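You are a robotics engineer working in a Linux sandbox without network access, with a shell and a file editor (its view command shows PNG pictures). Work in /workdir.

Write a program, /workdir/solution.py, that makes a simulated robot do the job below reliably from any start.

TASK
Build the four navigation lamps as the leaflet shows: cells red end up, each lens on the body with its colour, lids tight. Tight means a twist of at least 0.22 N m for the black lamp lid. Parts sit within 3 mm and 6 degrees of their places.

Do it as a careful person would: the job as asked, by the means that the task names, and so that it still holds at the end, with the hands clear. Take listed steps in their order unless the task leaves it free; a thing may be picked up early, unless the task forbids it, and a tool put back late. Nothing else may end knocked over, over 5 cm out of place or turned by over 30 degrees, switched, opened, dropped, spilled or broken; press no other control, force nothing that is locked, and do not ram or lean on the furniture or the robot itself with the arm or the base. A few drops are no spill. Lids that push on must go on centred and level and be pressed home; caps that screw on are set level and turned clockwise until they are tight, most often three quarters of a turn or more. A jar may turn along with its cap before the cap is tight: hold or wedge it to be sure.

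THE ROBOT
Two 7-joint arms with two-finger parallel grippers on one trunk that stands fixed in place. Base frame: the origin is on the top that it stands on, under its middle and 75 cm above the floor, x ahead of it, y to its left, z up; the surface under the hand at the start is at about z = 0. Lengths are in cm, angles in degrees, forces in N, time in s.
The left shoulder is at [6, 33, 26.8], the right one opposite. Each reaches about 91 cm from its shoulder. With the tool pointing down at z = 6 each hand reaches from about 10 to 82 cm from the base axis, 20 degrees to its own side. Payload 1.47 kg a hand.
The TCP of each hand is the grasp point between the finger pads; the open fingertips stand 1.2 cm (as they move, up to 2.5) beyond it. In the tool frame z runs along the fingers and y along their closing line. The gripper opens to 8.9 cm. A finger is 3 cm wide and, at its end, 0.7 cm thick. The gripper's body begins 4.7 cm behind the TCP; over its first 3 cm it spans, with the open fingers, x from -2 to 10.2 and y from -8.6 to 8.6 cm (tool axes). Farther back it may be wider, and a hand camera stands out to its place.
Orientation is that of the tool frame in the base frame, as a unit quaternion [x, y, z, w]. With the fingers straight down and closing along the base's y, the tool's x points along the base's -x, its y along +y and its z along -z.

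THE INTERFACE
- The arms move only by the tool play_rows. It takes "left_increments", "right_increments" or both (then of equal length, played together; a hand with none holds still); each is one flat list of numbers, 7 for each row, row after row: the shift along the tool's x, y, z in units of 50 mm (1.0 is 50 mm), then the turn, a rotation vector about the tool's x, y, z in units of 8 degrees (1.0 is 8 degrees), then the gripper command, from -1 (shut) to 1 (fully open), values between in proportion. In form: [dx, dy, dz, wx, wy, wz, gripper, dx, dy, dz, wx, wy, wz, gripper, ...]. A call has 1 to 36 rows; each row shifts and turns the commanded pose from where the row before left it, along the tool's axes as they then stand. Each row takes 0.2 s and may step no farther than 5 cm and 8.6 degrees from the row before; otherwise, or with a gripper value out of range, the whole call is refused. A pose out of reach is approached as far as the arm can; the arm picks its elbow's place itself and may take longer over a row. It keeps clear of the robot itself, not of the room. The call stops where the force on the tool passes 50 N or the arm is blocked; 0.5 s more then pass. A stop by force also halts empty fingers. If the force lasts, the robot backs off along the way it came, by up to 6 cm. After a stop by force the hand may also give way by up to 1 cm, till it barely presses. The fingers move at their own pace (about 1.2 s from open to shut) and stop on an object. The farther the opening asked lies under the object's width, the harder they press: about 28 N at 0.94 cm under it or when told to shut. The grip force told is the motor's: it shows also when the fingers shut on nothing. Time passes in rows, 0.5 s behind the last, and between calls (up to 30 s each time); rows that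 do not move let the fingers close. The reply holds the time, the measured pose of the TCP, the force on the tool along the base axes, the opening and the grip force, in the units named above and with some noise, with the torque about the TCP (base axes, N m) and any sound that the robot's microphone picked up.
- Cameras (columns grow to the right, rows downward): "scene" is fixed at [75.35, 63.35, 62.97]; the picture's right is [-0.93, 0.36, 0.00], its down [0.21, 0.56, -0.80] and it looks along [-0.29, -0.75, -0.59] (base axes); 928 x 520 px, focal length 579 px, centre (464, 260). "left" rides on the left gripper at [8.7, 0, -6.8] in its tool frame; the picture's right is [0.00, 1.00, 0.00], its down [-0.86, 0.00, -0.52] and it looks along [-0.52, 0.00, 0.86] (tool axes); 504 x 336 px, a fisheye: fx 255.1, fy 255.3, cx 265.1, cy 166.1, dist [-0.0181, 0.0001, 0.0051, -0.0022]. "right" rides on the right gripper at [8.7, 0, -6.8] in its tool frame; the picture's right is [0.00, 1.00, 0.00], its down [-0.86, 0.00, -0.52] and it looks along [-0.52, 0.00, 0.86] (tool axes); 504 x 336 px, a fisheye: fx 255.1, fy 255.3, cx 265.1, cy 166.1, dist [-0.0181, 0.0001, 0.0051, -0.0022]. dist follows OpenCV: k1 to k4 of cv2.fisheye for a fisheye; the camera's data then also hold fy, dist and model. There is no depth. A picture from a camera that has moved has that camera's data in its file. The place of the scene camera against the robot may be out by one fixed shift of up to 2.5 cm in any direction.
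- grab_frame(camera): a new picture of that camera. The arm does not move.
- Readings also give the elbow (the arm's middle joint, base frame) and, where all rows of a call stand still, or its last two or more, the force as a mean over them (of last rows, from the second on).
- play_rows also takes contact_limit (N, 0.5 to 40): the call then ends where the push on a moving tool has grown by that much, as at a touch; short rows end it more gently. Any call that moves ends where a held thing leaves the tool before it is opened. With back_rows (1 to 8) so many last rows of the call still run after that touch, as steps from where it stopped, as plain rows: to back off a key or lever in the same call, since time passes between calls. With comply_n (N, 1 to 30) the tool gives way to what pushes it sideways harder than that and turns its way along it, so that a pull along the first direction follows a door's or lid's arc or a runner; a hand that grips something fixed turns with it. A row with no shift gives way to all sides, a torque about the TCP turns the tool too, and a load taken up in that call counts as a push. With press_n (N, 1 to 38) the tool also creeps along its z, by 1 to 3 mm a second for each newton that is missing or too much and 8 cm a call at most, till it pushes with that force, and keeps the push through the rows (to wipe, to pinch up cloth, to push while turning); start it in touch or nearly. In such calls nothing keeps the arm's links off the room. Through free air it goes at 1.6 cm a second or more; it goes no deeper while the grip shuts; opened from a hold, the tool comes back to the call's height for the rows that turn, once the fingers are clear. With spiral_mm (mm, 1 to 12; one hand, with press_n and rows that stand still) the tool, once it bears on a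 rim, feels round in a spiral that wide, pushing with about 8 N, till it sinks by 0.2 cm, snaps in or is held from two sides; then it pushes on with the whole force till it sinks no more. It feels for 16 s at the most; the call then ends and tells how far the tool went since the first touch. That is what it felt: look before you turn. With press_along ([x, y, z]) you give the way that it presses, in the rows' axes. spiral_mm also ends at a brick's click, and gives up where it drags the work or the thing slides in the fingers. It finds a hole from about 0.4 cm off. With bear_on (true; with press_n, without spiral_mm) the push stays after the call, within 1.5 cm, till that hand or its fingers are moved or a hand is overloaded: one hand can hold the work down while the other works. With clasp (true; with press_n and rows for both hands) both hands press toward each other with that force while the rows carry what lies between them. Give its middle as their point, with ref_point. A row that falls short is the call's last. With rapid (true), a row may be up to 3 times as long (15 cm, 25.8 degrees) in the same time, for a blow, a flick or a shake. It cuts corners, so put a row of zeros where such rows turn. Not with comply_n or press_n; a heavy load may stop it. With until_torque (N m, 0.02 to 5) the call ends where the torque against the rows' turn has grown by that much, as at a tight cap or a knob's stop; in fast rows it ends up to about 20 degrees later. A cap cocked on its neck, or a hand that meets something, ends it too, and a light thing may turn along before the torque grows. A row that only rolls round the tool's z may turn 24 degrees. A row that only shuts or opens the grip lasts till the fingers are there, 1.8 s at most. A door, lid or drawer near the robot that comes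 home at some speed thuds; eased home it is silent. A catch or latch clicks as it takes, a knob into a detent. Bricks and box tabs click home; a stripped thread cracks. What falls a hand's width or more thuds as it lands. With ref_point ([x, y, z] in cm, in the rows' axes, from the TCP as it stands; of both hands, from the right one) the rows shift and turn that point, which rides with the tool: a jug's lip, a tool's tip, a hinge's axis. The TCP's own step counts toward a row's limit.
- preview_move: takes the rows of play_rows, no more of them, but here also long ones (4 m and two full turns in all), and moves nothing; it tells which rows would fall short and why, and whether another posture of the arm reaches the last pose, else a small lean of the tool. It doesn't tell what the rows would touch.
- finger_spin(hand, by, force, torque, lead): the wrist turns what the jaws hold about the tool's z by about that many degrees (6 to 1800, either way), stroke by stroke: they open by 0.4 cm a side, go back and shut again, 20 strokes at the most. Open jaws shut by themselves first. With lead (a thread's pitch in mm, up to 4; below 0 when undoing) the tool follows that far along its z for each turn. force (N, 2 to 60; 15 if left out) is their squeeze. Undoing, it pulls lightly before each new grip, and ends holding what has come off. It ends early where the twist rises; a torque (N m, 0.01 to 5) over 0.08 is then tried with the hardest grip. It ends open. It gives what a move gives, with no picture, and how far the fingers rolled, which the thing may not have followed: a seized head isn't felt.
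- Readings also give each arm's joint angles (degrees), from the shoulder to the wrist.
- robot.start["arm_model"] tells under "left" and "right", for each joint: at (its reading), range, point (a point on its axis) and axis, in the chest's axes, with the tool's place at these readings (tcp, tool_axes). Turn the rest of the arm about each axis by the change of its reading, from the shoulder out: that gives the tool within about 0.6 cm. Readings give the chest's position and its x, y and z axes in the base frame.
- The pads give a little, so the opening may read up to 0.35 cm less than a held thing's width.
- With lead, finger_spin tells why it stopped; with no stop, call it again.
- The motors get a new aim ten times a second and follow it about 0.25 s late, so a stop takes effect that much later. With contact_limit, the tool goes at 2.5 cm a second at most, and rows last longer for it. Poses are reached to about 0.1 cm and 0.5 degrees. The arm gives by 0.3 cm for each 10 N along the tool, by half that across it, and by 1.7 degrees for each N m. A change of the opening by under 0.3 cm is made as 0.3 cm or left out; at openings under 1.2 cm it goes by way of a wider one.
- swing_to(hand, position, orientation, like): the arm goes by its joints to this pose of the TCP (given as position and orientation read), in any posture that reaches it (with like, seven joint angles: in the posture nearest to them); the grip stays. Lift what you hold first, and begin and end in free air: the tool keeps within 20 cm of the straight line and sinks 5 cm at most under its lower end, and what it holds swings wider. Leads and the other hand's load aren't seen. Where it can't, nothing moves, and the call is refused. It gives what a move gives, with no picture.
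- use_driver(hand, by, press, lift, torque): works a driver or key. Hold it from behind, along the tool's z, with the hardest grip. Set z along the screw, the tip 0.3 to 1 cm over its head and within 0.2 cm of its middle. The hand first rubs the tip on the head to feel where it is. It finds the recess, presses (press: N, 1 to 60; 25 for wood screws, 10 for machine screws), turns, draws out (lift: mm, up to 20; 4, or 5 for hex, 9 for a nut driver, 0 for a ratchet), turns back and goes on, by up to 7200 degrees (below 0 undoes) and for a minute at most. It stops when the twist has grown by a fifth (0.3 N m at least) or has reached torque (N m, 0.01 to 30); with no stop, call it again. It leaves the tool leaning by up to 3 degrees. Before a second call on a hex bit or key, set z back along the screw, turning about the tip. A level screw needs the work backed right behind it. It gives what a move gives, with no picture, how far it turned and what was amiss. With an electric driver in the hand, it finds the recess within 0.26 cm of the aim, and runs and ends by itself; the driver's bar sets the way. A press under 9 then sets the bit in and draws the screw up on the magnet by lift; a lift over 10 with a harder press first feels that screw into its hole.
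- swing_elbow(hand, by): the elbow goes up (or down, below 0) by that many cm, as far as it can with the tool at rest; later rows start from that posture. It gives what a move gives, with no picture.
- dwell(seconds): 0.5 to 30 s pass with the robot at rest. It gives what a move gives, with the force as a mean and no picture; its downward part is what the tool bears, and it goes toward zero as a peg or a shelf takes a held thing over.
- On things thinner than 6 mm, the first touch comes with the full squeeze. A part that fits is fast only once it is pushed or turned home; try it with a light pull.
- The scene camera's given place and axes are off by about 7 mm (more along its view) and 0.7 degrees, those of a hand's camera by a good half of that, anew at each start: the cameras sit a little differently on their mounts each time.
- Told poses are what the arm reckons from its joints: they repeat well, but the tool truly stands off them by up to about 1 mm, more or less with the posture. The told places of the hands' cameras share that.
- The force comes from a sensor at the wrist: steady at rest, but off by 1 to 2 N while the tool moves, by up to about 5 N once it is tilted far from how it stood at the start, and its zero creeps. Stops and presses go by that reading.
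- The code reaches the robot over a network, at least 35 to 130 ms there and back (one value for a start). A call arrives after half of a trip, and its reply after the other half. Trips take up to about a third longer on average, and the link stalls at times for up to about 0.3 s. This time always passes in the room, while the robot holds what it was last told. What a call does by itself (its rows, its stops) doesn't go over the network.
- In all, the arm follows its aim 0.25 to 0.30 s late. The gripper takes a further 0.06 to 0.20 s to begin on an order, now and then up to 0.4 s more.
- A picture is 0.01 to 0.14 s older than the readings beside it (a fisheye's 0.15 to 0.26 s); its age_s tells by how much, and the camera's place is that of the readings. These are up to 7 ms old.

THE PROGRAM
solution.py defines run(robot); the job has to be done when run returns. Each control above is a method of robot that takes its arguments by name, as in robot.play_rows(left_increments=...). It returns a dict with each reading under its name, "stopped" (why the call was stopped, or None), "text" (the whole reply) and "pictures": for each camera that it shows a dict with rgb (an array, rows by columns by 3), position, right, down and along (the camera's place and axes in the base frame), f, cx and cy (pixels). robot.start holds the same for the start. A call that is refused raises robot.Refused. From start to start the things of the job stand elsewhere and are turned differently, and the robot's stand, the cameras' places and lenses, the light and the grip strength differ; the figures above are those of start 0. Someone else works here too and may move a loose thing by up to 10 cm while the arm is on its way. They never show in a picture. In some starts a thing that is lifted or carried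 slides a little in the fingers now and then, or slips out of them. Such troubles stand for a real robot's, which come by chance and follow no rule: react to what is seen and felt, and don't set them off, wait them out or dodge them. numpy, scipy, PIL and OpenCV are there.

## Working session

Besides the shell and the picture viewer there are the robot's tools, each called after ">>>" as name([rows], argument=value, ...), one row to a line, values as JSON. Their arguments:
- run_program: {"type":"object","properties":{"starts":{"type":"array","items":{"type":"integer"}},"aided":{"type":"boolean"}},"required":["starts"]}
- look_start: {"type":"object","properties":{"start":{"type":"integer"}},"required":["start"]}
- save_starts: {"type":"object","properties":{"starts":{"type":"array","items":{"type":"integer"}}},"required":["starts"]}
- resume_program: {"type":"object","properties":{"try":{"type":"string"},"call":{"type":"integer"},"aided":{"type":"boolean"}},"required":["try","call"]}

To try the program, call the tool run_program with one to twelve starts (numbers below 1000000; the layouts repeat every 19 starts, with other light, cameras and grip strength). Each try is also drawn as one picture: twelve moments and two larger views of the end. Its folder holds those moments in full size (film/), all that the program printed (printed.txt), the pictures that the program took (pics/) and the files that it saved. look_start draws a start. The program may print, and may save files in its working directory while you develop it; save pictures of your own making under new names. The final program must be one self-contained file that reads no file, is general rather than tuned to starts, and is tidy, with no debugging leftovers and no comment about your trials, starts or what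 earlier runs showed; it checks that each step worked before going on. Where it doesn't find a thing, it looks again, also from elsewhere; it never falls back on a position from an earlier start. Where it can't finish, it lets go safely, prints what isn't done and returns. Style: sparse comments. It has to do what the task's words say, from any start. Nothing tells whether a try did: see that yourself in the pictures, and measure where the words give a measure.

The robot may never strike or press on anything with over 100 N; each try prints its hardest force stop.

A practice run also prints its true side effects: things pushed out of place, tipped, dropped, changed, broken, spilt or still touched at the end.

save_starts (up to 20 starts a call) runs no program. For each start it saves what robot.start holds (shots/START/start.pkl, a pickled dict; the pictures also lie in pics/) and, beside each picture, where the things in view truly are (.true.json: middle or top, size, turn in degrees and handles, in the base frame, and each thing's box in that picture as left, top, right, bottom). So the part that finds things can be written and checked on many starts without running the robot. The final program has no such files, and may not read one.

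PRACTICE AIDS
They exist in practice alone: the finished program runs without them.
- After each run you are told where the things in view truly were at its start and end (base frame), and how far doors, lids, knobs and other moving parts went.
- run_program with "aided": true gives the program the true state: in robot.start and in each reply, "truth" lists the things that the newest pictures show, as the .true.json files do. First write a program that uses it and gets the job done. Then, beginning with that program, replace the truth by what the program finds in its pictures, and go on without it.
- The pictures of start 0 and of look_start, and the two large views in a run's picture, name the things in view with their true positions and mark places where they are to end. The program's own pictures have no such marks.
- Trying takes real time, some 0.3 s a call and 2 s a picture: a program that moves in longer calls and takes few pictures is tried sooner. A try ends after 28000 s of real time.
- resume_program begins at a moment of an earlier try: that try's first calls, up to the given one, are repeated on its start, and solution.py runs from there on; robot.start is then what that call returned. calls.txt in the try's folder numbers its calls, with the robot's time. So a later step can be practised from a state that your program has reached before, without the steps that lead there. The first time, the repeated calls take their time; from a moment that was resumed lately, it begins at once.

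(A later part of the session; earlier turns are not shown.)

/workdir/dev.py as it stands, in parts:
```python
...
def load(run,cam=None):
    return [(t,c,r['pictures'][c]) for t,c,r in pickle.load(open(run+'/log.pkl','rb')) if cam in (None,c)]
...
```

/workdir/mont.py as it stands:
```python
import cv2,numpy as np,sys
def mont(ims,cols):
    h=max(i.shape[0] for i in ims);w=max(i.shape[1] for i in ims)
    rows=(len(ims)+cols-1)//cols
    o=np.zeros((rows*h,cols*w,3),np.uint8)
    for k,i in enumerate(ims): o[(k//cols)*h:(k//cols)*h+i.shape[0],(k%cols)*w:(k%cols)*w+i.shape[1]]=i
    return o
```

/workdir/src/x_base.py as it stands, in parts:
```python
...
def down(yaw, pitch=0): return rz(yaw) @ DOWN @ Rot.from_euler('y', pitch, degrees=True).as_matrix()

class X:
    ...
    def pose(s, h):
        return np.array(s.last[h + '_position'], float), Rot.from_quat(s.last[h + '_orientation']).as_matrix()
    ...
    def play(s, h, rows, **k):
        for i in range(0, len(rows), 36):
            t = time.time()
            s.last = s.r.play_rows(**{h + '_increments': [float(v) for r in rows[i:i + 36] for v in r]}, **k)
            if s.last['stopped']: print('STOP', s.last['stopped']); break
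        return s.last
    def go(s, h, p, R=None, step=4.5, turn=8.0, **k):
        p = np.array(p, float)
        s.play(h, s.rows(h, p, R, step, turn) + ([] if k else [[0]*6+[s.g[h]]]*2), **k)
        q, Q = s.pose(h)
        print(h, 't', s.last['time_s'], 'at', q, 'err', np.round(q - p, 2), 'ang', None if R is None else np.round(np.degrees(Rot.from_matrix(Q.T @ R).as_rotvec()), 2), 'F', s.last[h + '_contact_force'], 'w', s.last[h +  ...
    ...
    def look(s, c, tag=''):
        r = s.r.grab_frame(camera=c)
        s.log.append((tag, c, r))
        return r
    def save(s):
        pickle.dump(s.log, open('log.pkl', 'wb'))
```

>>> run_program(starts=[0], aided=true)

```text
start 0: the program ran to its end; ended at 191 s after 96 calls; force stops 0; side effects: none; picture: runs/005_start0/film.png
truly, at the start (base frame, cm): lamp rack middle [49.6, -6.2, 5.5], turned -179.0 degrees; blue cell middle [55.0, -41.5, 3.4], turned 90.0 degrees; blue cell middle [55.0, -36.5, 3.4], turned 90.0 degrees; blue cell middle [55.0, -31.5, 3.4], turned 90.0 degrees; blue cell middle [55.0, -26.5, 3.4], turned 90.0 degrees; blue cell middle [50.0, -41.5, 3.4], turned 90.0 degrees; blue cell middle [50.0, -36.5, 3.4], turned 90.0 degrees; blue cell middle [50.0, -31.5, 3.4], turned 90.0 degrees; blue cell middle [50.0, -26.5, 3.4], turned 90.0 degrees; white led ring middle [44.2, -39.0, 1.6], turned 90.0 degrees; white led ring middle [44.3, -23.5, 1.6], turned -142.0 degrees; white led ring middle [33.5, -27.7, 1.2], turned 97.0 degrees; white led ring middle [36.2, -21.0, 1.2], turned 167.0 degrees; yellow lens middle [46.5, 20.0, 3.2], turned 90.0 degrees; white lens middle [27.7, 25.8, 2.3], turned -89.0 degrees; red lens middle [38.0, 20.0, 3.2], turned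 90.0 degrees
truly, at the end (base frame, cm): lamp rack middle [49.6, -6.2, 5.5], turned -179.0 degrees; blue cell middle [55.0, -41.5, 3.4], turned 90.0 degrees; blue cell middle [55.0, -36.5, 3.4], turned 90.0 degrees; blue cell middle [55.0, -31.5, 3.4], turned 90.0 degrees; blue cell middle [50.0, -41.5, 3.4], turned 90.0 degrees; blue cell middle [50.0, -36.5, 3.4], turned 90.0 degrees; blue cell middle [50.0, -31.5, 3.4], turned 90.0 degrees; white led ring middle [44.2, -39.0, 1.6], turned 90.0 degrees; white led ring middle [33.5, -27.7, 1.2], turned 97.0 degrees; white led ring middle [36.2, -21.0, 1.2], turned 167.0 degrees; yellow lens middle [55.7, -11.5, 7.5], turned 90.0 degrees; white lens middle [27.7, 25.8, 2.3], turned -89.0 degrees; red lens middle [38.0, 20.0, 3.2], turned 90.0 degrees; green lens middle [46.5, 11.2, 3.2], turned 90.0 degrees; black lamp lid middle [38.0, 28.8, 1.9], turned 90.0 degrees; black lamp lid middle [55.7, -11.6, 10.7], turned 65.0 degrees
 by as much as was asked; the commanded pose now lies on the row's line, as far along as the tool got
left t 110.1 at [ 55.61 -11.65  12.76] err [-0.04 -0.08  1.76] ang [-0.34 -0.23  0.  ] F [0.0, -0.2, 0.9] w 5.39 [41 46  2 67 -2 67 43] [24.51, 16.69, 43.51]
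   TEXT ["left joints allow a turn about the tool's z of: [230.0, -150.0]", "stopped in row 5 (left hand): the force on the tool changed by as much as was asked; the commanded pose now lies on the row's line, as far along as the tool got"]
time_s: 185.6
left_position: [55.7, -11.58, 12.7]
left_orientation: [-0.333, 0.943, -0.002, 0.004]
left_contact_force: [0.2, -0.1, 0.0]
left_mean force: [0.19, 0.03, 0.05]
left_wrist_torque: [0.02, 0.02, 0.01]
left_gripper_width: 6.8
left_grip_force: 0.1
left_joint angles: [26.6, 47.8, 25.2, 67.6, -20.2, 68.3, -89.3]
left_elbow: [27.2, 19.8, 42.99]
right_position: [49.86, -34.91, 25.0]
right_orientation: [1.0, 0.006, 0.0, 0.001]
right_contact_force: [-0.2, -0.2, 0.2]
right_mean force: [-0.2, -0.1, 0.26]
right_wrist_torque: [0.03, -0.03, 0.01]
right_gripper_width: 5.17
right_grip_force: 0.0
right_joint angles: [39.6, -8.7, -39.9, 120.4, -6.1, 66.4, 1.8]
right_elbow: [7.81, -35.9, 56.4]
chest position: [-0.0, 0.01, 26.79]
chest axes: [[1.0, 0.0, 0.0], [0.0, 1.0, 0.0], [0.0, 0.0, 1.0]]
fingers rolled: 1059.0
strokes: 8
stopped: the twist at the wrist rose to the torque asked for
left t 190.4 at [ 55.69 -11.57  17.96] err [ 0.04  0.   -0.04] ang [-0.11  0.    0.  ] F [0.2, 0.0, -0.1] w 6.2 [41 44  1 61 -1 75 42] [24.1, 16.98, 44.21]
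lamp rack [49.6, -6.2, 5.5] [23.0, 21.0, 11.0] 0 [0.0, 11.0]
blue cell [55.0, -41.5, 3.4] [1.4, 1.4, 5.0] 0 [0.9, 5.9]
blue cell [55.0, -36.5, 3.4] [1.4, 1.4, 5.0] 0 [0.9, 5.9]
blue cell [55.0, -31.5, 3.4] [1.4, 1.4, 5.0] 0 [0.9, 5.9]
blue cell [56.9, -11.5, 4.5] [1.4, 1.4, 5.0] 0 [2.0, 7.0]
blue cell [50.0, -41.5, 3.4] [1.4, 1.4, 5.0] 0 [0.9, 5.9]
blue cell [50.0, -36.5, 3.4] [1.4, 1.4, 5.0] 0 [0.9, 5.9]
blue cell [50.0, -31.5, 3.4] [1.4, 1.4, 5.0] 0 [0.9, 5.9]
white led ring [44.2, -39.0, 1.6] [3.8, 3.8, 1.3] 0 [0.9, 2.2]
white led ring [55.7, -11.6, 7.7] [3.8, 3.8, 1.3] 0 [7.0, 8.3]
white led ring [33.5, -27.7, 1.2] [3.8, 3.8, 1.3] 19 [-0.1, 2.6]
white led ring [36.2, -21.0, 1.2] [3.8, 3.8, 1.3] 19 [-0.2, 2.6]
yellow lens [55.7, -11.5, 7.5] [5.2, 5.2, 4.6] 0 [5.2, 9.8]
white lens [27.7, 25.8, 2.3] [5.2, 5.2, 4.6] 0 [0.0, 4.6]
red lens [38.0, 20.0, 3.2] [5.2, 5.2, 4.6] 0 [0.9, 5.5]
green lens [46.5, 11.2, 3.2] [5.2, 5.2, 4.6] 0 [0.9, 5.5]
```

```bash
cd /workdir; sed -E 's/ang \[[^]]*\]//; s/ \[[ 0-9-]+\] \[[^]]*\]$//' runs/005_start0/printed.txt | head -62 | cut -c1-170 | grep -v "joints allow"; python3 -c "
from dev import *
L=load('runs/005_start0')
D={}
for t,c,p in L: D[t]=p['rgb'][:,:,::-1]
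o=[]
for t in ['cell_pre','cell_at','cell_up','cell_over','cell_in','cell_done','ring_shut','ring_over','ring_in','ring_done','lens_shut','lens_over','lens_in','lens_done','lid_shut','lid_over','lid_in','lid_spun']:
    m=[p['rgb'][:,:,::-1] for tt,c,p in L if tt==t and c!='scene'][-1][60:336,110:420].copy(); cv2.putText(m,t,(2,14),0,.5,(0,255,255),1); o.append(m)
cv2.imwrite('v/a.png',mont(o,6))
"
```

```text
left t 5.6 at [44.98 35.04 28.09] err [-0.02  0.04  0.09]  F [0.0, 0.0, 0.2] w 8.89
right t 11.3 at [ 50.06 -26.52  20.09] err [ 0.01 -0.02  0.09]  F [0.0, -0.4, 0.2] w 3.12
right t 12.9 at [ 50.04 -26.54  11.04] err [-0.01 -0.04  0.04]  F [-0.3, -0.1, 0.0] w 3.12
right t 14.3 at [ 50.07 -26.44   7.35] err [ 0.02  0.06 -0.05]  F [-0.2, -0.5, 0.1] w 3.12
grip -1 15.9 1.41 27.6 [-0.3, -0.3, 0.3]
right t 17.7 at [ 50.02 -26.55  18.98] err [-0.03 -0.05 -0.02]  F [-0.4, 0.0, -0.3] w 1.41
right t 19.6 at [ 54.68 -11.6   18.98] err [ 0.1   0.02 -0.02]  F [-0.1, -0.2, -0.3] w 1.41
right t 21.1 at [ 54.56 -11.74  12.62] err [-0.02 -0.12  0.02]  F [-0.2, -0.4, 0.0] w 1.41
right t 22.4 at [ 54.64 -11.59  12.62] err [0.06 0.03 0.02]  F [-0.3, 0.0, -0.3] w 1.41
right t 23.6 at [ 54.57 -11.62  12.57] err [-0.01  0.   -0.03]  F [-0.3, 0.1, -0.5] w 1.41
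STOP stopped in row 9 (right hand): the force on the tool changed by as much as was asked; the commanded pose now lies on the row's line, as far along as the tool got
right t 26.5 at [ 54.56 -11.65   8.46] err [-0.02 -0.03  0.16]  F [-0.3, -0.1, 1.2] w 1.41
grip -0.4170403587443946 27.9 2.6 0.2 [-0.4, -0.1, 0.6]
right t 29.5 at [ 54.57 -11.61  16.  ] err [-0.01  0.01  0.  ]  F [-0.2, -0.4, 0.2] w 2.6
right t 31.4 at [ 55.06 -26.52  19.98] err [ 0.01 -0.02 -0.02]  F [-0.3, 0.1, 0.2] w 3.19
right t 32.9 at [ 55.13 -26.51  11.03] err [ 0.08 -0.01  0.03]  F [-0.3, -0.1, 0.1] w 3.19
right t 34.3 at [ 55.04 -26.48   7.34] err [-0.01  0.02 -0.06]  F [-0.3, -0.2, 0.1] w 3.19
grip -1 35.9 1.41 28.1 [-0.2, -0.2, 0.1]
right t 37.7 at [ 55.03 -26.5   19.06] err [-0.02  0.    0.06]  F [-0.2, 0.0, 0.0] w 1.41
right t 39.6 at [ 56.9  -11.53  18.89] err [-0.04  0.05 -0.11]  F [-0.6, -0.2, -0.2] w 1.41
right t 41.1 at [ 56.89 -11.68  12.62] err [-0.05 -0.1   0.02]  F [-0.5, -0.3, -0.2] w 1.41
right t 42.3 at [ 56.93 -11.58  12.64] err [-0.01  0.    0.04]  F [-0.4, -0.1, 0.1] w 1.41
right t 44.9 at [ 56.94 -11.53   8.44] err [-0.    0.05  0.14]  F [-2.2, -1.1, 3.5] w 1.41
grip -0.4170403587443946 46.7 2.6 0.1 [-0.4, -0.6, 0.0]
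right t 48.3 at [ 56.93 -11.55  15.85] err [-0.01  0.03 -0.15]  F [-0.6, -0.3, -0.3] w 2.6
right t 50.2 at [ 44.31 -23.47  15.95] err [-0.04  0.03 -0.05]  F [-0.6, -0.1, -0.1] w 5.48
right t 51.7 at [ 44.39 -23.54   7.09] err [ 0.04 -0.04  0.09]  F [-0.5, -0.2, 0.2] w 5.48
right t 53.9 at [ 44.35 -23.48   3.47] err [ 0.    0.02 -0.03]  F [-0.3, -0.2, 0.9] w 5.48
grip -1 55.4 3.76 27.8 [-0.4, -0.4, 0.4]
right t 57.1 at [ 44.4  -23.52  15.99] err [ 0.05 -0.02 -0.01]  F [-0.5, -0.4, -0.2] w 3.76
right t 59.1 at [ 55.72 -11.53  15.96] err [-0.04  0.07 -0.04]  F [-0.7, -0.2, 0.1] w 3.76
right t 60.4 at [ 55.68 -11.67  14.1 ] err [-0.08 -0.07  0.  ]  F [-0.1, -0.5, 0.1] w 3.76
right t 61.6 at [ 55.81 -11.58  14.09] err [ 0.05  0.02 -0.01]  F [-0.5, -0.2, 0.0] w 3.76
right t 62.9 at [ 55.75 -11.54  14.08] err [-0.01  0.06 -0.02]  F [-0.3, -0.1, -0.1] w 3.76
STOP stopped in row 12 (right hand): the force on the tool changed by as much as was asked; the commanded pose now lies on the row's line, as far along as the tool got
right t 66.0 at [ 55.79 -11.55   9.5 ] err [0.03 0.05 1.3 ]  F [-0.8, -0.5, 0.3] w 3.76
grip 0.1659192825112108 67.1 5.17 0.2 [-0.7, -0.4, -0.2]
right t 68.6 at [ 55.73 -11.64  16.04] err [-0.03 -0.04  0.04]  F [-0.6, -0.1, 0.3] w 5.17
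right t 71.0 at [ 49.82 -34.97  25.04] err [-0.18  0.03  0.04]  F [-0.1, -0.1, 0.5] w 5.17
left t 72.8 at [46.44 20.02 19.99] err [-0.01  0.02 -0.01]  F [0.0, 0.1, -0.1] w 6.8
left t 74.5 at [46.41 20.03 10.01] err [-0.04  0.03  0.01]  F [0.1, 0.0, 0.2] w 6.8
left t 77.0 at [46.51 20.07  5.68] err [ 0.06  0.07 -0.02]  F [0.3, 0.2, 0.2] w 6.8
grip -1 79.0 5.19 27.2 [0.3, 0.1, 0.4]
left t 80.8 at [46.39 20.   18.02] err [-0.06  0.    0.02]  F [0.2, 0.0, -0.3] w 5.19
left t 83.5 at [ 55.53 -11.62  18.08] err [-0.12 -0.05  0.08]  F [0.0, 0.2, -0.1] w 5.19
left t 85.0 at [ 55.63 -11.54  12.98] err [-0.02  0.03 -0.02]  F [0.1, 0.1, -0.3] w 5.19
STOP stopped in row 7 (left hand): the force on the tool changed by as much as was asked; the commanded pose now lies on the row's line, as far along as the tool got
left t 87.4 at [ 55.66 -11.58  10.02] err [ 0.01 -0.01  0.52]  F [0.2, -0.3, 0.5] w 5.19
grip 0.5246636771300448 88.8 6.8 0.1 [-0.1, -0.1, 0.2]
left t 90.2 at [ 55.62 -11.56  18.04] err [-0.03  0.01  0.04]  F [0.0, 0.2, 0.2] w 6.8
left t 93.4 at [46.29 28.75 17.85] err [-0.16 -0.05 -0.15]  F [0.1, 0.1, -0.1] w 6.8
left t 95.0 at [46.45 28.86  6.99] err [ 0.    0.06 -0.01]  F [0.1, 0.1, 0.0] w 6.8
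left t 97.2 at [46.46 28.83  3.52] err [0.01 0.03 0.02]  F [0.1, 0.1, 0.2] w 6.8
grip -1 99.2 5.39 27.1 [0.1, 0.2, 0.4]
left t 101.2 at [46.48 28.75 17.94] err [ 0.03 -0.05 -0.06]  F [-0.1, 0.1, -0.5] w 5.39
left t 104.4 at [ 55.84 -11.5   18.08] err [0.19 0.07 0.08]  F [-0.1, 0.2, 0.0] w 5.39
```

View /workdir/v/a.png

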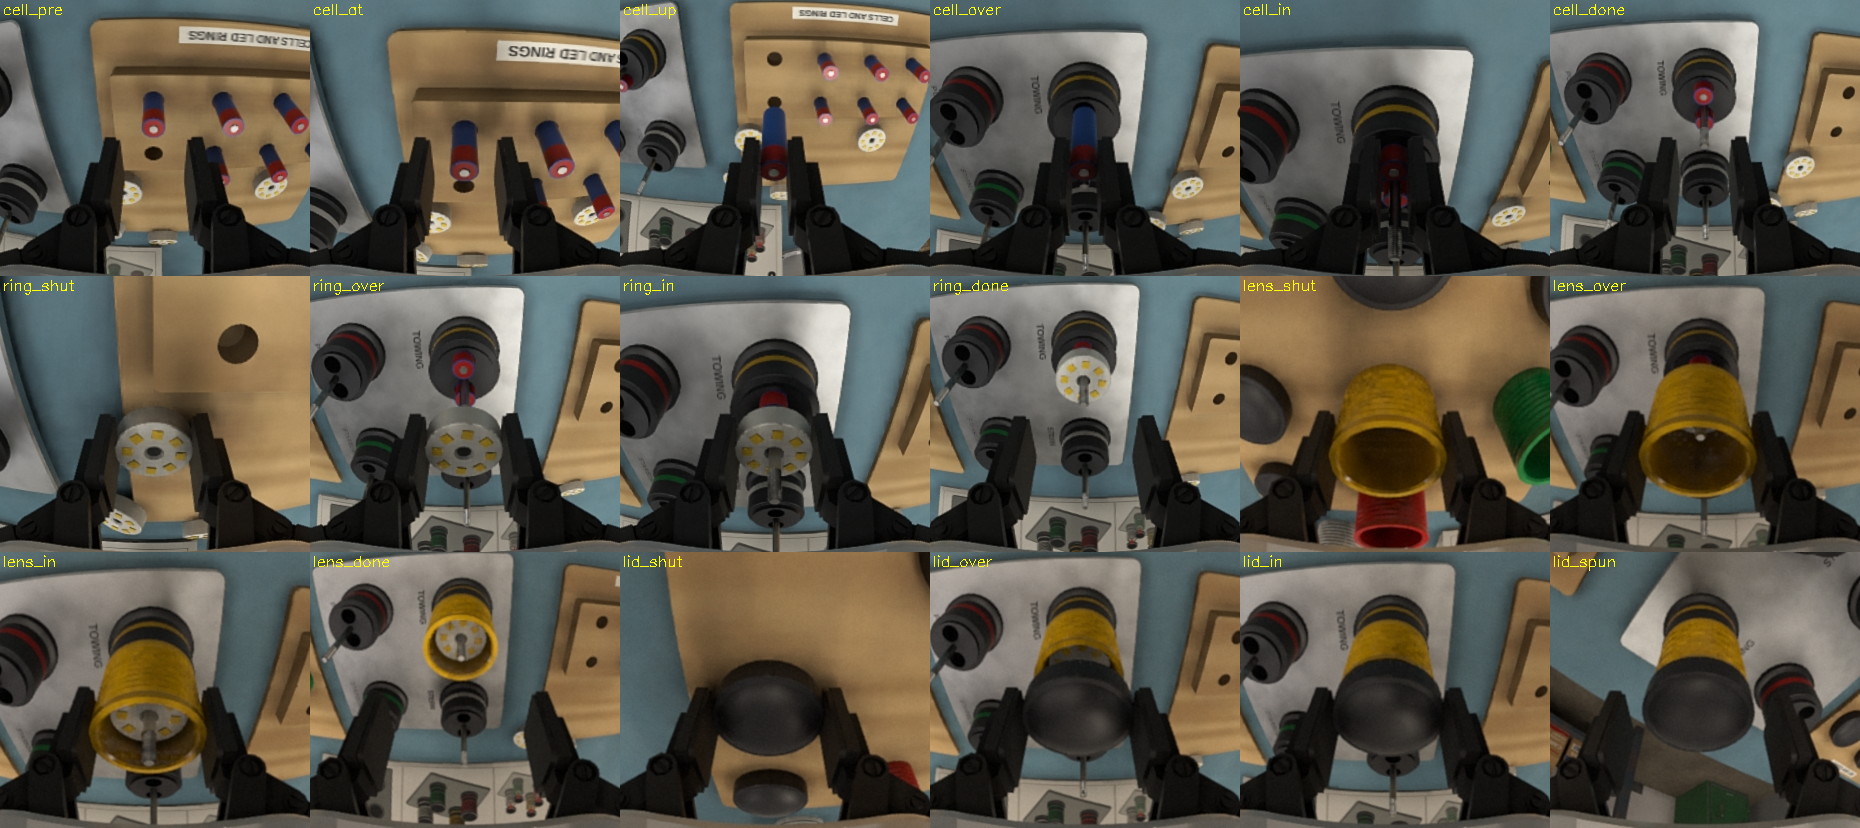

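```bash
cd /workdir
grep -n "" runs/005_start0/calls.txt | sed -n '10,20p;44,56p;66,72p;82,96p' | cut -d: -f2 | tr '\n' ';'
```

```text
10 17.8 s grab_frame;11 19.6 s play_rows;12 21.1 s play_rows;13 22.4 s play_rows;14 23.6 s play_rows;15 23.7 s grab_frame;16 26.5 s play_rows;17 26.6 s grab_frame;18 27.9 s play_rows;19 28.0 s grab_frame;20 29.5 s play_rows;44 53.9 s play_rows;45 55.4 s play_rows;46 55.5 s grab_frame;47 57.1 s play_rows;48 57.3 s grab_frame;49 59.1 s play_rows;50 60.4 s play_rows;51 61.6 s play_rows;52 62.9 s play_rows;53 63.0 s grab_frame;54 66.0 s play_rows;55 66.1 s grab_frame;56 67.1 s play_rows;66 80.8 s play_rows;67 80.9 s grab_frame;68 83.5 s play_rows;69 85.0 s play_rows;70 85.1 s grab_frame;71 87.4 s play_rows;72 87.5 s grab_frame;82 101.2 s play_rows;83 101.4 s grab_frame;84 104.4 s play_rows;85 105.7 s play_rows;86 106.9 s play_rows;87 108.2 s play_rows;88 108.3 s grab_frame;89 108.4 s grab_frame;90 110.1 s play_rows;91 110.3 s grab_frame;92 185.6 s finger_spin;93 185.7 s grab_frame;94 190.4 s play_rows;95 190.5 s grab_frame;96 190.6 s grab_frame;
```

```bash
cd /workdir; cat > src/x5.py <<'E'
G=lambda w: w/4.46-1
def run(robot):
    x = X(robot); x.last=robot.dwell(seconds=.5)
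    h='right' if x.last['right_grip_force']>5 else 'left'
    x.g[h]=-1; w=x.last[h+'_gripper_width']
    p0,R=x.pose(h); R=down(-180+.87) if h=='right' else down(180)
    depth={1:1.6,4:2.0,5:1.0}[round(w)]
    if w>5.3: return lid(x,robot,p0,R)
    if round(w)==5: p0[2]=11.0
    import io,contextlib
    for d in [(.1,0),(0,.1),(-.16,0),(0,-.16),(.22,0),(0,.22),(.3,0)]:
        with contextlib.redirect_stdout(io.StringIO()):
            p=p0+[*d,0]; x.go(h,p,R); x.go(h,p-[0,0,depth],R,step=.3,contact_limit=8)
        q=x.pose(h)[0]; print(d,'->',np.round(q-p0,2),x.last[h+'_contact_force'],x.last[h+'_wrist_torque'],bool(x.last['stopped']))
        with contextlib.redirect_stdout(io.StringIO()): x.go(h,p,R)
    x.look(h); x.save()
def lid(x,robot,p0,R):
    h='left'; tot=0
    def rep(t): print(t,tot,x.last['time_s'],x.pose(h)[0],x.last['left_contact_force'],x.last['left_wrist_torque'],x.last['left_gripper_width'],x.last['stopped'],[l for l in x.last['text'].split('\n') if not l.startswith(('left_','right_','chest','time'))])
    def yaw(): 
        Q=x.pose(h)[1]; return np.degrees(np.arctan2(-Q[1,0],-Q[0,0]))
    x.play(h,[[0,0,0,0,0,-3,-1]]*4+[[0]*6+[-1]],press_n=3); rep('back')
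    for s in range(5):
        for k in range(3):
            y=yaw(); x.play(h,[[0,0,0,0,0,3,-1]]*4 if s<3 else [[0,0,0,0,0,1,-1]]*12,press_n=3,until_torque=.3); tot+=(y-yaw())%360; rep('turn')
            if x.last['stopped']: 
                x.last=robot.dwell(seconds=.5); rep('dwell')
                for i in range(6):
                    y=yaw(); x.play(h,[[0,0,0,0,0,.25,-1]]); tot+=(y-yaw()+90)%360-90; rep('more')
                x.look('scene'); x.save(); return
        x.play(h,[[0]*6+[G(6.3)]]); x.play(h,[[0,0,0,0,0,-3,G(6.3)]]*12); x.play(h,[[0]*6+[-1]]); rep('regrip')
E
cat src/x_base.py src/x5.py > solution.py
```

```text
(no output)
```

>>> resume_program(try="runs/005_start0", call=14)

```text
start 0: the program ran to its end; ended at 55 s after 23 calls; force stops 0; side effects: lamp cell7 is still touched; picture: runs/006_start0/film.png
truly, at the start (base frame, cm): lamp rack middle [49.6, -6.2, 5.5], turned -179.0 degrees; blue cell middle [55.0, -41.5, 3.4], turned 90.0 degrees; blue cell middle [55.0, -36.5, 3.4], turned 90.0 degrees; blue cell middle [55.0, -31.5, 3.4], turned 90.0 degrees; blue cell middle [55.0, -26.5, 3.4], turned 90.0 degrees; blue cell middle [50.0, -41.5, 3.4], turned 90.0 degrees; blue cell middle [50.0, -36.5, 3.4], turned 90.0 degrees; blue cell middle [50.0, -31.5, 3.4], turned 90.0 degrees; blue cell middle [50.0, -26.5, 3.4], turned 90.0 degrees; white led ring middle [44.2, -39.0, 1.6], turned 90.0 degrees; white led ring middle [44.3, -23.5, 1.6], turned -142.0 degrees; white led ring middle [33.5, -27.7, 1.2], turned 97.0 degrees; white led ring middle [36.2, -21.0, 1.2], turned 167.0 degrees; yellow lens middle [46.5, 20.0, 3.2], turned 90.0 degrees; white lens middle [27.7, 25.8, 2.3], turned -89.0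 degrees; red lens middle [38.0, 20.0, 3.2], turned 90.0 degrees
truly, at the end (base frame, cm): lamp rack middle [49.6, -6.2, 5.5], turned -179.0 degrees; blue cell middle [55.0, -41.5, 3.4], turned 90.0 degrees; blue cell middle [55.0, -36.5, 3.4], turned 90.0 degrees; blue cell middle [55.0, -31.5, 3.4], turned 90.0 degrees; blue cell middle [55.0, -26.5, 3.4], turned 90.0 degrees; blue cell middle [50.0, -41.5, 3.4], turned 90.0 degrees; blue cell middle [50.0, -36.5, 3.4], turned 90.0 degrees; blue cell middle [50.0, -31.5, 3.4], turned 90.0 degrees; blue cell middle [54.6, -11.8, 8.4], turned 89.0 degrees; white led ring middle [44.2, -39.0, 1.6], turned 90.0 degrees; white led ring middle [44.3, -23.5, 1.6], turned -142.0 degrees; white led ring middle [33.5, -27.7, 1.2], turned 97.0 degrees; white led ring middle [36.2, -21.0, 1.2], turned 167.0 degrees; yellow lens middle [46.5, 20.0, 3.2], turned 90.0 degrees; white lens middle [27.7, 25.8, 2.3], turned -89.0 degrees; red lens middle [38.0, 20.0, 3.2], turned 90.0 degrees
(0.1, 0) -> [ 0.08  0.   -1.52] [-0.4, -0.2, 0.1] [0.04, -0.04, 0.0] False
(0, 0.1) -> [-0.02  0.03 -1.55] [0.8, -0.9, -0.1] [-0.05, -0.1, 0.01] False
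(-0.16, 0) -> [-0.2   0.04 -1.57] [0.8, -0.2, 0.5] [0.04, -0.12, 0.01] False
(0, -0.16) -> [-0.04 -0.08 -0.58] [-0.1, 0.0, 0.0] [0.05, -0.03, 0.0] True
(0.22, 0) -> [ 0.19  0.02 -1.61] [-4.1, -0.1, 1.5] [0.05, 0.06, 0.0] False
(0, 0.22) -> [ 0.08  0.23 -0.57] [-0.2, -0.2, 0.7] [0.06, -0.1, 0.0] True
(0.3, 0) -> [ 0.18  0.11 -1.55] [-4.7, -0.4, 1.9] [-0.02, 0.03, 0.01] False
```

>>> resume_program(try="runs/005_start0", call=52)

```text
start 0: the program ran to its end; ended at 95 s after 23 calls; force stops 0; side effects: lamp led1 is still touched; picture: runs/007_start0/film.png
truly, at the start (base frame, cm): lamp rack middle [49.6, -6.2, 5.5], turned -179.0 degrees; blue cell middle [55.0, -41.5, 3.4], turned 90.0 degrees; blue cell middle [55.0, -36.5, 3.4], turned 90.0 degrees; blue cell middle [55.0, -31.5, 3.4], turned 90.0 degrees; blue cell middle [55.0, -26.5, 3.4], turned 90.0 degrees; blue cell middle [50.0, -41.5, 3.4], turned 90.0 degrees; blue cell middle [50.0, -36.5, 3.4], turned 90.0 degrees; blue cell middle [50.0, -31.5, 3.4], turned 90.0 degrees; blue cell middle [50.0, -26.5, 3.4], turned 90.0 degrees; white led ring middle [44.2, -39.0, 1.6], turned 90.0 degrees; white led ring middle [44.3, -23.5, 1.6], turned -142.0 degrees; white led ring middle [33.5, -27.7, 1.2], turned 97.0 degrees; white led ring middle [36.2, -21.0, 1.2], turned 167.0 degrees; yellow lens middle [46.5, 20.0, 3.2], turned 90.0 degrees; white lens middle [27.7, 25.8, 2.3], turned -89.0 degrees; red lens middle [38.0, 20.0, 3.2], turned 90.0 degrees
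truly, at the end (base frame, cm): lamp rack middle [49.6, -6.2, 5.5], turned -179.0 degrees; blue cell middle [55.0, -41.5, 3.4], turned 90.0 degrees; blue cell middle [55.0, -36.5, 3.4], turned 90.0 degrees; blue cell middle [55.0, -31.5, 3.4], turned 90.0 degrees; blue cell middle [56.9, -11.6, 4.5], turned 90.0 degrees; blue cell middle [50.0, -41.5, 3.4], turned 90.0 degrees; blue cell middle [50.0, -36.5, 3.4], turned 90.0 degrees; blue cell middle [50.0, -31.5, 3.4], turned 90.0 degrees; blue cell middle [54.5, -11.7, 4.5], turned 90.0 degrees; white led ring middle [44.2, -39.0, 1.6], turned 90.0 degrees; white led ring middle [55.9, -11.6, 12.2], turned -142.0 degrees; white led ring middle [33.5, -27.7, 1.2], turned 97.0 degrees; white led ring middle [36.2, -21.0, 1.2], turned 167.0 degrees; yellow lens middle [46.5, 20.0, 3.2], turned 90.0 degrees; white lens middle [27.7, 25.8, 2.3], turned -89.0 degrees; red lens middle [38.0, 20.0, 3.2], turned 90.0 degrees
(0.1, 0) -> [ 0.09 -0.01 -0.79] [-1.1, -0.4, 0.4] [-0.03, -0.03, 0.0] True
(0, 0.1) -> [ 0.02  0.04 -0.84] [-1.1, -1.3, -0.5] [0.04, -0.04, 0.01] True
(-0.16, 0) -> [-0.1  -0.04 -2.03] [0.6, -0.1, -0.5] [0.02, -0.05, 0.0] False
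(0, -0.16) -> [-0.06 -0.12 -1.9 ] [-0.3, 0.2, 0.1] [0.06, -0.09, 0.0] False
(0.22, 0) -> [ 0.23  0.02 -0.65] [-1.1, -0.6, 0.6] [-0.01, -0.02, 0.0] True
(0, 0.22) -> [ 0.04  0.11 -0.75] [-0.5, -0.9, 0.2] [-0.02, 0.0, 0.0] True
(0.3, 0) -> [ 0.36  0.03 -0.6 ] [-0.4, 0.1, 0.7] [-0.02, -0.07, 0.0] True
```

>>> resume_program(try="runs/005_start0", call=69)

```text
start 0: the program ran to its end; ended at 115 s after 23 calls; force stops 0; side effects: lamp lens yellow is still touched; picture: runs/008_start0/film.png
truly, at the start (base frame, cm): lamp rack middle [49.6, -6.2, 5.5], turned -179.0 degrees; blue cell middle [55.0, -41.5, 3.4], turned 90.0 degrees; blue cell middle [55.0, -36.5, 3.4], turned 90.0 degrees; blue cell middle [55.0, -31.5, 3.4], turned 90.0 degrees; blue cell middle [55.0, -26.5, 3.4], turned 90.0 degrees; blue cell middle [50.0, -41.5, 3.4], turned 90.0 degrees; blue cell middle [50.0, -36.5, 3.4], turned 90.0 degrees; blue cell middle [50.0, -31.5, 3.4], turned 90.0 degrees; blue cell middle [50.0, -26.5, 3.4], turned 90.0 degrees; white led ring middle [44.2, -39.0, 1.6], turned 90.0 degrees; white led ring middle [44.3, -23.5, 1.6], turned -142.0 degrees; white led ring middle [33.5, -27.7, 1.2], turned 97.0 degrees; white led ring middle [36.2, -21.0, 1.2], turned 167.0 degrees; yellow lens middle [46.5, 20.0, 3.2], turned 90.0 degrees; white lens middle [27.7, 25.8, 2.3], turned -89.0 degrees; red lens middle [38.0, 20.0, 3.2], turned 90.0 degrees
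truly, at the end (base frame, cm): lamp rack middle [49.6, -6.2, 5.5], turned -179.0 degrees; blue cell middle [55.0, -41.5, 3.4], turned 90.0 degrees; blue cell middle [55.0, -36.5, 3.4], turned 90.0 degrees; blue cell middle [55.0, -31.5, 3.4], turned 90.0 degrees; blue cell middle [50.0, -41.5, 3.4], turned 90.0 degrees; blue cell middle [50.0, -36.5, 3.4], turned 90.0 degrees; blue cell middle [50.0, -31.5, 3.4], turned 90.0 degrees; white led ring middle [44.2, -39.0, 1.6], turned 90.0 degrees; white led ring middle [55.7, -11.6, 7.7], turned -134.0 degrees; white led ring middle [33.5, -27.7, 1.2], turned 97.0 degrees; white led ring middle [36.2, -21.0, 1.2], turned 167.0 degrees; yellow lens middle [55.8, -11.5, 8.1], turned 90.0 degrees; white lens middle [27.7, 25.8, 2.3], turned -89.0 degrees; red lens middle [38.0, 20.0, 3.2], turned 90.0 degrees; green lens middle [46.5, 11.2, 3.2], turned 90.0 degrees; black lamp lid middle [38.0, 28.8, 1.9], turned 90.0 degrees
(0.1, 0) -> [ 0.1  -0.04 -0.96] [-0.1, -0.1, 0.1] [-0.02, 0.02, 0.01] False
(0, 0.1) -> [-0.01  0.   -0.96] [0.3, -0.9, 0.9] [-0.08, 0.01, 0.0] False
(-0.16, 0) -> [-0.04 -0.05 -0.84] [2.8, -1.6, 0.8] [-0.1, -0.12, -0.01] False
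(0, -0.16) -> [-0.01 -0.14 -0.94] [0.2, 0.2, 0.4] [0.0, 0.0, -0.01] False
(0.22, 0) -> [ 0.32 -0.01 -0.6 ] [0.8, 0.0, 4.4] [-0.03, 0.1, -0.01] False
(0, 0.22) -> [ 0.02  0.02 -0.79] [0.9, -2.5, 1.6] [-0.16, -0.04, 0.01] False
(0.3, 0) -> [ 0.44 -0.03 -0.6 ] [-0.7, 1.4, 4.4] [-0.02, 0.05, 0.0] False
```

>>> resume_program(try="runs/005_start0", call=90)

```text
start 0: the program ran to its end; ended at 163 s after 31 calls; force stops 0; side effects: lamp lid1 is still touched; picture: runs/009_start0/film.png
truly, at the start (base frame, cm): lamp rack middle [49.6, -6.2, 5.5], turned -179.0 degrees; blue cell middle [55.0, -41.5, 3.4], turned 90.0 degrees; blue cell middle [55.0, -36.5, 3.4], turned 90.0 degrees; blue cell middle [55.0, -31.5, 3.4], turned 90.0 degrees; blue cell middle [55.0, -26.5, 3.4], turned 90.0 degrees; blue cell middle [50.0, -41.5, 3.4], turned 90.0 degrees; blue cell middle [50.0, -36.5, 3.4], turned 90.0 degrees; blue cell middle [50.0, -31.5, 3.4], turned 90.0 degrees; blue cell middle [50.0, -26.5, 3.4], turned 90.0 degrees; white led ring middle [44.2, -39.0, 1.6], turned 90.0 degrees; white led ring middle [44.3, -23.5, 1.6], turned -142.0 degrees; white led ring middle [33.5, -27.7, 1.2], turned 97.0 degrees; white led ring middle [36.2, -21.0, 1.2], turned 167.0 degrees; yellow lens middle [46.5, 20.0, 3.2], turned 90.0 degrees; white lens middle [27.7, 25.8, 2.3], turned -89.0 degrees; red lens middle [38.0, 20.0, 3.2], turned 90.0 degrees
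truly, at the end (base frame, cm): lamp rack middle [49.6, -6.1, 5.5], turned -178.0 degrees; blue cell middle [55.0, -41.5, 3.4], turned 90.0 degrees; blue cell middle [55.0, -36.5, 3.4], turned 90.0 degrees; blue cell middle [55.0, -31.5, 3.4], turned 90.0 degrees; blue cell middle [56.9, -11.4, 4.5], turned 90.0 degrees; blue cell middle [50.0, -41.5, 3.4], turned 90.0 degrees; blue cell middle [50.0, -36.5, 3.4], turned 90.0 degrees; blue cell middle [50.0, -31.5, 3.4], turned 90.0 degrees; white led ring middle [44.2, -39.0, 1.6], turned 90.0 degrees; white led ring middle [55.8, -11.4, 7.7], turned -141.0 degrees; white led ring middle [33.5, -27.7, 1.2], turned 97.0 degrees; white led ring middle [36.2, -21.0, 1.2], turned 167.0 degrees; yellow lens middle [55.7, -11.4, 7.5], turned 90.0 degrees; white lens middle [27.7, 25.8, 2.3], turned -89.0 degrees; red lens middle [38.0, 20.0, 3.2], turned 90.0 degrees; green lens middle [46.5, 11.2, 3.2], turned 90.0 degrees
s allow a turn about the tool's z of: [240.0, -150.0]"]
turn 768.2701135801854 140.1 [ 55.71 -11.48  12.08] [0.2, 2.3, 2.5] [-0.01, 0.0, -0.01] 5.24 None ["left joints allow a turn about the tool's z of: [140.0, -240.0]"]
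turn 864.2343042203013 141.8 [ 55.75 -11.52  12.05] [1.9, 2.8, 3.2] [-0.3, 0.24, 0.05] 5.24 None ["left joints allow a turn about the tool's z of: [40.0, -340.0]"]
regrip 864.2343042203013 148.3 [ 55.71 -11.55  11.93] [0.3, 0.1, 0.3] [-0.01, 0.04, 0.02] 5.39 None ["left joints allow a turn about the tool's z of: [330.0, -50.0]"]
turn 960.510734216858 151.3 [ 55.69 -11.52  11.9 ] [-1.3, 1.8, 2.3] [-0.25, 0.08, -0.03] 5.39 None ["left joints allow a turn about the tool's z of: [240.0, -150.0]"]
turn 1056.396400971621 154.4 [ 55.72 -11.5   11.88] [-0.7, 2.5, 3.0] [-0.02, 0.04, 0.03] 5.39 None ["left joints allow a turn about the tool's z of: [140.0, -240.0]"]
STOP stopped in row 6 (left hand): the torque grew by the amount asked; the commanded pose is now the measured one
turn 1091.214603307627 156.2 [ 55.72 -11.51  11.87] [-0.5, 1.7, 1.2] [-0.26, -0.31, -0.27] 5.39 stopped in row 6 (left hand): the torque grew by the amount asked; the commanded pose is now the measured one ["left joints allow a turn about the tool's z of: [110.0, -280.0]", 'stopped in row 6 (left hand): the torque grew by the amount asked; the commanded pose is now the measured one']
dwell 1091.214603307627 157.3 [ 55.72 -11.51  11.86] [0.8, 0.1, 0.9] [0.32, 0.35, -0.08] 5.39 None []
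more 1092.0871433890304 158.1 [ 55.72 -11.51  11.86] [1.5, -2.6, -0.1] [0.08, 0.07, 0.35] 5.39 None ["left joints allow a turn about the tool's z of: [100.0, -280.0]"]
more 1094.239814890617 159.0 [ 55.72 -11.51  11.85] [-1.4, 1.1, 0.7] [-0.31, -0.33, 0.31] 5.39 None ["left joints allow a turn about the tool's z of: [100.0, -280.0]"]
more 1096.3460576708958 159.9 [ 55.72 -11.51  11.85] [-1.5, 1.5, 0.6] [-0.27, -0.25, 0.33] 5.39 None ["left joints allow a turn about the tool's z of: [100.0, -280.0]"]
more 1098.048656633525 160.7 [ 55.72 -11.51  11.84] [0.5, -1.2, 0.1] [-0.21, -0.25, 0.4] 5.39 None ["left joints allow a turn about the tool's z of: [100.0, -280.0]"]
more 1099.9005620728472 161.6 [ 55.72 -11.51  11.83] [-1.0, 1.6, 0.8] [-0.21, -0.16, 0.43] 5.39 None ["left joints allow a turn about the tool's z of: [100.0, -290.0]"]
more 1101.7506506957452 162.4 [ 55.72 -11.5   11.8 ] [0.2, -1.0, 0.0] [-0.24, -0.21, 0.52] 5.39 None ["left joints allow a turn about the tool's z of: [90.0, -290.0]"]
```

```bash
cd /workdir; cut -c1-110 runs/009_start0/printed.txt | head -12 | sed -E 's/(\.[0-9])[0-9]{5,}/\1/'; tail -3 runs/009_start0/calls.txt
```

```text
back 0 113.6 [ 55.7  -11.52  12.5 ] [0.1, 0.4, 0.8] [0.03, 0.0, -0.15] 5.37 None ["left joints allow a turn ab
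turn 95.6 115.2 [ 55.71 -11.52  12.47] [-1.2, 2.8, 3.2] [-0.07, 0.01, 0.04] 5.37 None ["left join
turn 191.7 116.8 [ 55.7  -11.53  12.44] [-0.1, 1.1, 2.8] [0.0, 0.02, 0.03] 5.37 None ["left joint
turn 287.8 118.6 [ 55.7  -11.52  12.41] [-0.4, 3.0, 3.1] [-0.02, 0.01, 0.04] 5.37 None ["left joi
regrip 287.8 125.3 [ 55.72 -11.55  12.32] [0.1, 0.3, 0.1] [-0.03, 0.0, 0.0] 5.37 None ["left join
turn 384.0 127.0 [ 55.71 -11.53  12.3 ] [-0.9, 1.0, 2.2] [-0.03, 0.01, -0.01] 5.37 None ["left jo
turn 480.0 128.6 [ 55.73 -11.53  12.27] [-1.1, 3.1, 3.1] [-0.01, 0.09, 0.04] 5.37 None ["left join
turn 575.9 130.2 [ 55.73 -11.51  12.24] [-1.6, 3.6, 2.7] [-0.14, -0.04, 0.02] 5.37 None ["left joi
regrip 575.9 136.9 [ 55.72 -11.57  12.12] [4.0, -2.1, 0.1] [-0.17, 0.18, 0.0] 5.24 None ["left joi
turn 672.4 138.5 [ 55.67 -11.52  12.09] [-0.8, 0.7, 3.9] [0.09, 0.09, 0.01] 5.24 None ["left joint
turn 768.2 140.1 [ 55.71 -11.48  12.08] [0.2, 2.3, 2.5] [-0.01, 0.0, -0.01] 5.24 None ["left joint
turn 864.2 141.8 [ 55.75 -11.52  12.05] [1.9, 2.8, 3.2] [-0.3, 0.24, 0.05] 5.24 None ["left joints
119 161.6 s play_rows
120 162.4 s play_rows
121 162.5 s grab_frame
```

>>> save_starts(starts=[100,101,102,103,104,105,106,107,108,109,110,111,112,113,114,115,116,117,118,119])

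```text
shots/100: start.pkl, pics/000_scene.true.json, pics/000_right.true.json, pics/000_left.true.json
shots/101: start.pkl, pics/000_scene.true.json, pics/000_right.true.json, pics/000_left.true.json
shots/102: start.pkl, pics/000_scene.true.json, pics/000_right.true.json, pics/000_left.true.json
shots/103: start.pkl, pics/000_scene.true.json, pics/000_right.true.json, pics/000_left.true.json
shots/104: start.pkl, pics/000_scene.true.json, pics/000_right.true.json, pics/000_left.true.json
shots/105: start.pkl, pics/000_scene.true.json, pics/000_right.true.json, pics/000_left.true.json
shots/106: start.pkl, pics/000_scene.true.json, pics/000_right.true.json, pics/000_left.true.json
shots/107: start.pkl, pics/000_scene.true.json, pics/000_right.true.json, pics/000_left.true.json
shots/108: start.pkl, pics/000_scene.true.json, pics/000_right.true.json, pics/000_left.true.json
shots/109: start.pkl, pics/000_scene.true.json, pics/000_right.true.json, pics/000_left.true.json
shots/110: start.pkl, pics/000_scene.true.json, pics/000_right.true.json, pics/000_left.true.json
shots/111: start.pkl, pics/000_scene.true.json, pics/000_right.true.json, pics/000_left.true.json
shots/112: start.pkl, pics/000_scene.true.json, pics/000_right.true.json, pics/000_left.true.json
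shots/113: start.pkl, pics/000_scene.true.json, pics/000_right.true.json, pics/000_left.true.json
shots/114: start.pkl, pics/000_scene.true.json, pics/000_right.true.json, pics/000_left.true.json
shots/115: start.pkl, pics/000_scene.true.json, pics/000_right.true.json, pics/000_left.true.json
shots/116: start.pkl, pics/000_scene.true.json, pics/000_right.true.json, pics/000_left.true.json
shots/117: start.pkl, pics/000_scene.true.json, pics/000_right.true.json, pics/000_left.true.json
shots/118: start.pkl, pics/000_scene.true.json, pics/000_right.true.json, pics/000_left.true.json
shots/119: start.pkl, pics/000_scene.true.json, pics/000_right.true.json, pics/000_left.true.json
```

```bash
cd /workdir
python3 -c "
from mont import *
ims=[]
for i in list(range(100,120)):
    m=cv2.imread(f'shots/{i}/pics/000_{\"left\" if i%2 else \"right\"}.png')[:250,40:480].copy(); cv2.putText(m,str(i),(10,20),0,.6,(0,255,255),2); ims.append(m)
cv2.imwrite('v/a.png',mont(ims,4))
import json
for i in range(100,120):
    j=json.load(open(f'shots/{i}/pics/000_left.json'));print(i,j['f'],j['cx'],j['cy'],j['dist'],ims[0].shape,cv2.imread(f'shots/{i}/pics/000_left.png').shape) if i<104 else 0
"
```

```text
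100 255.1 265.1 166.1 [-0.0181, 0.0001, 0.0051, -0.0022] (250, 440, 3) (336, 504, 3)
101 255.1 265.1 166.1 [-0.0181, 0.0001, 0.0051, -0.0022] (250, 440, 3) (336, 504, 3)
102 255.1 265.1 166.1 [-0.0181, 0.0001, 0.0051, -0.0022] (250, 440, 3) (336, 504, 3)
103 255.1 265.1 166.1 [-0.0181, 0.0001, 0.0051, -0.0022] (250, 440, 3) (336, 504, 3)
```

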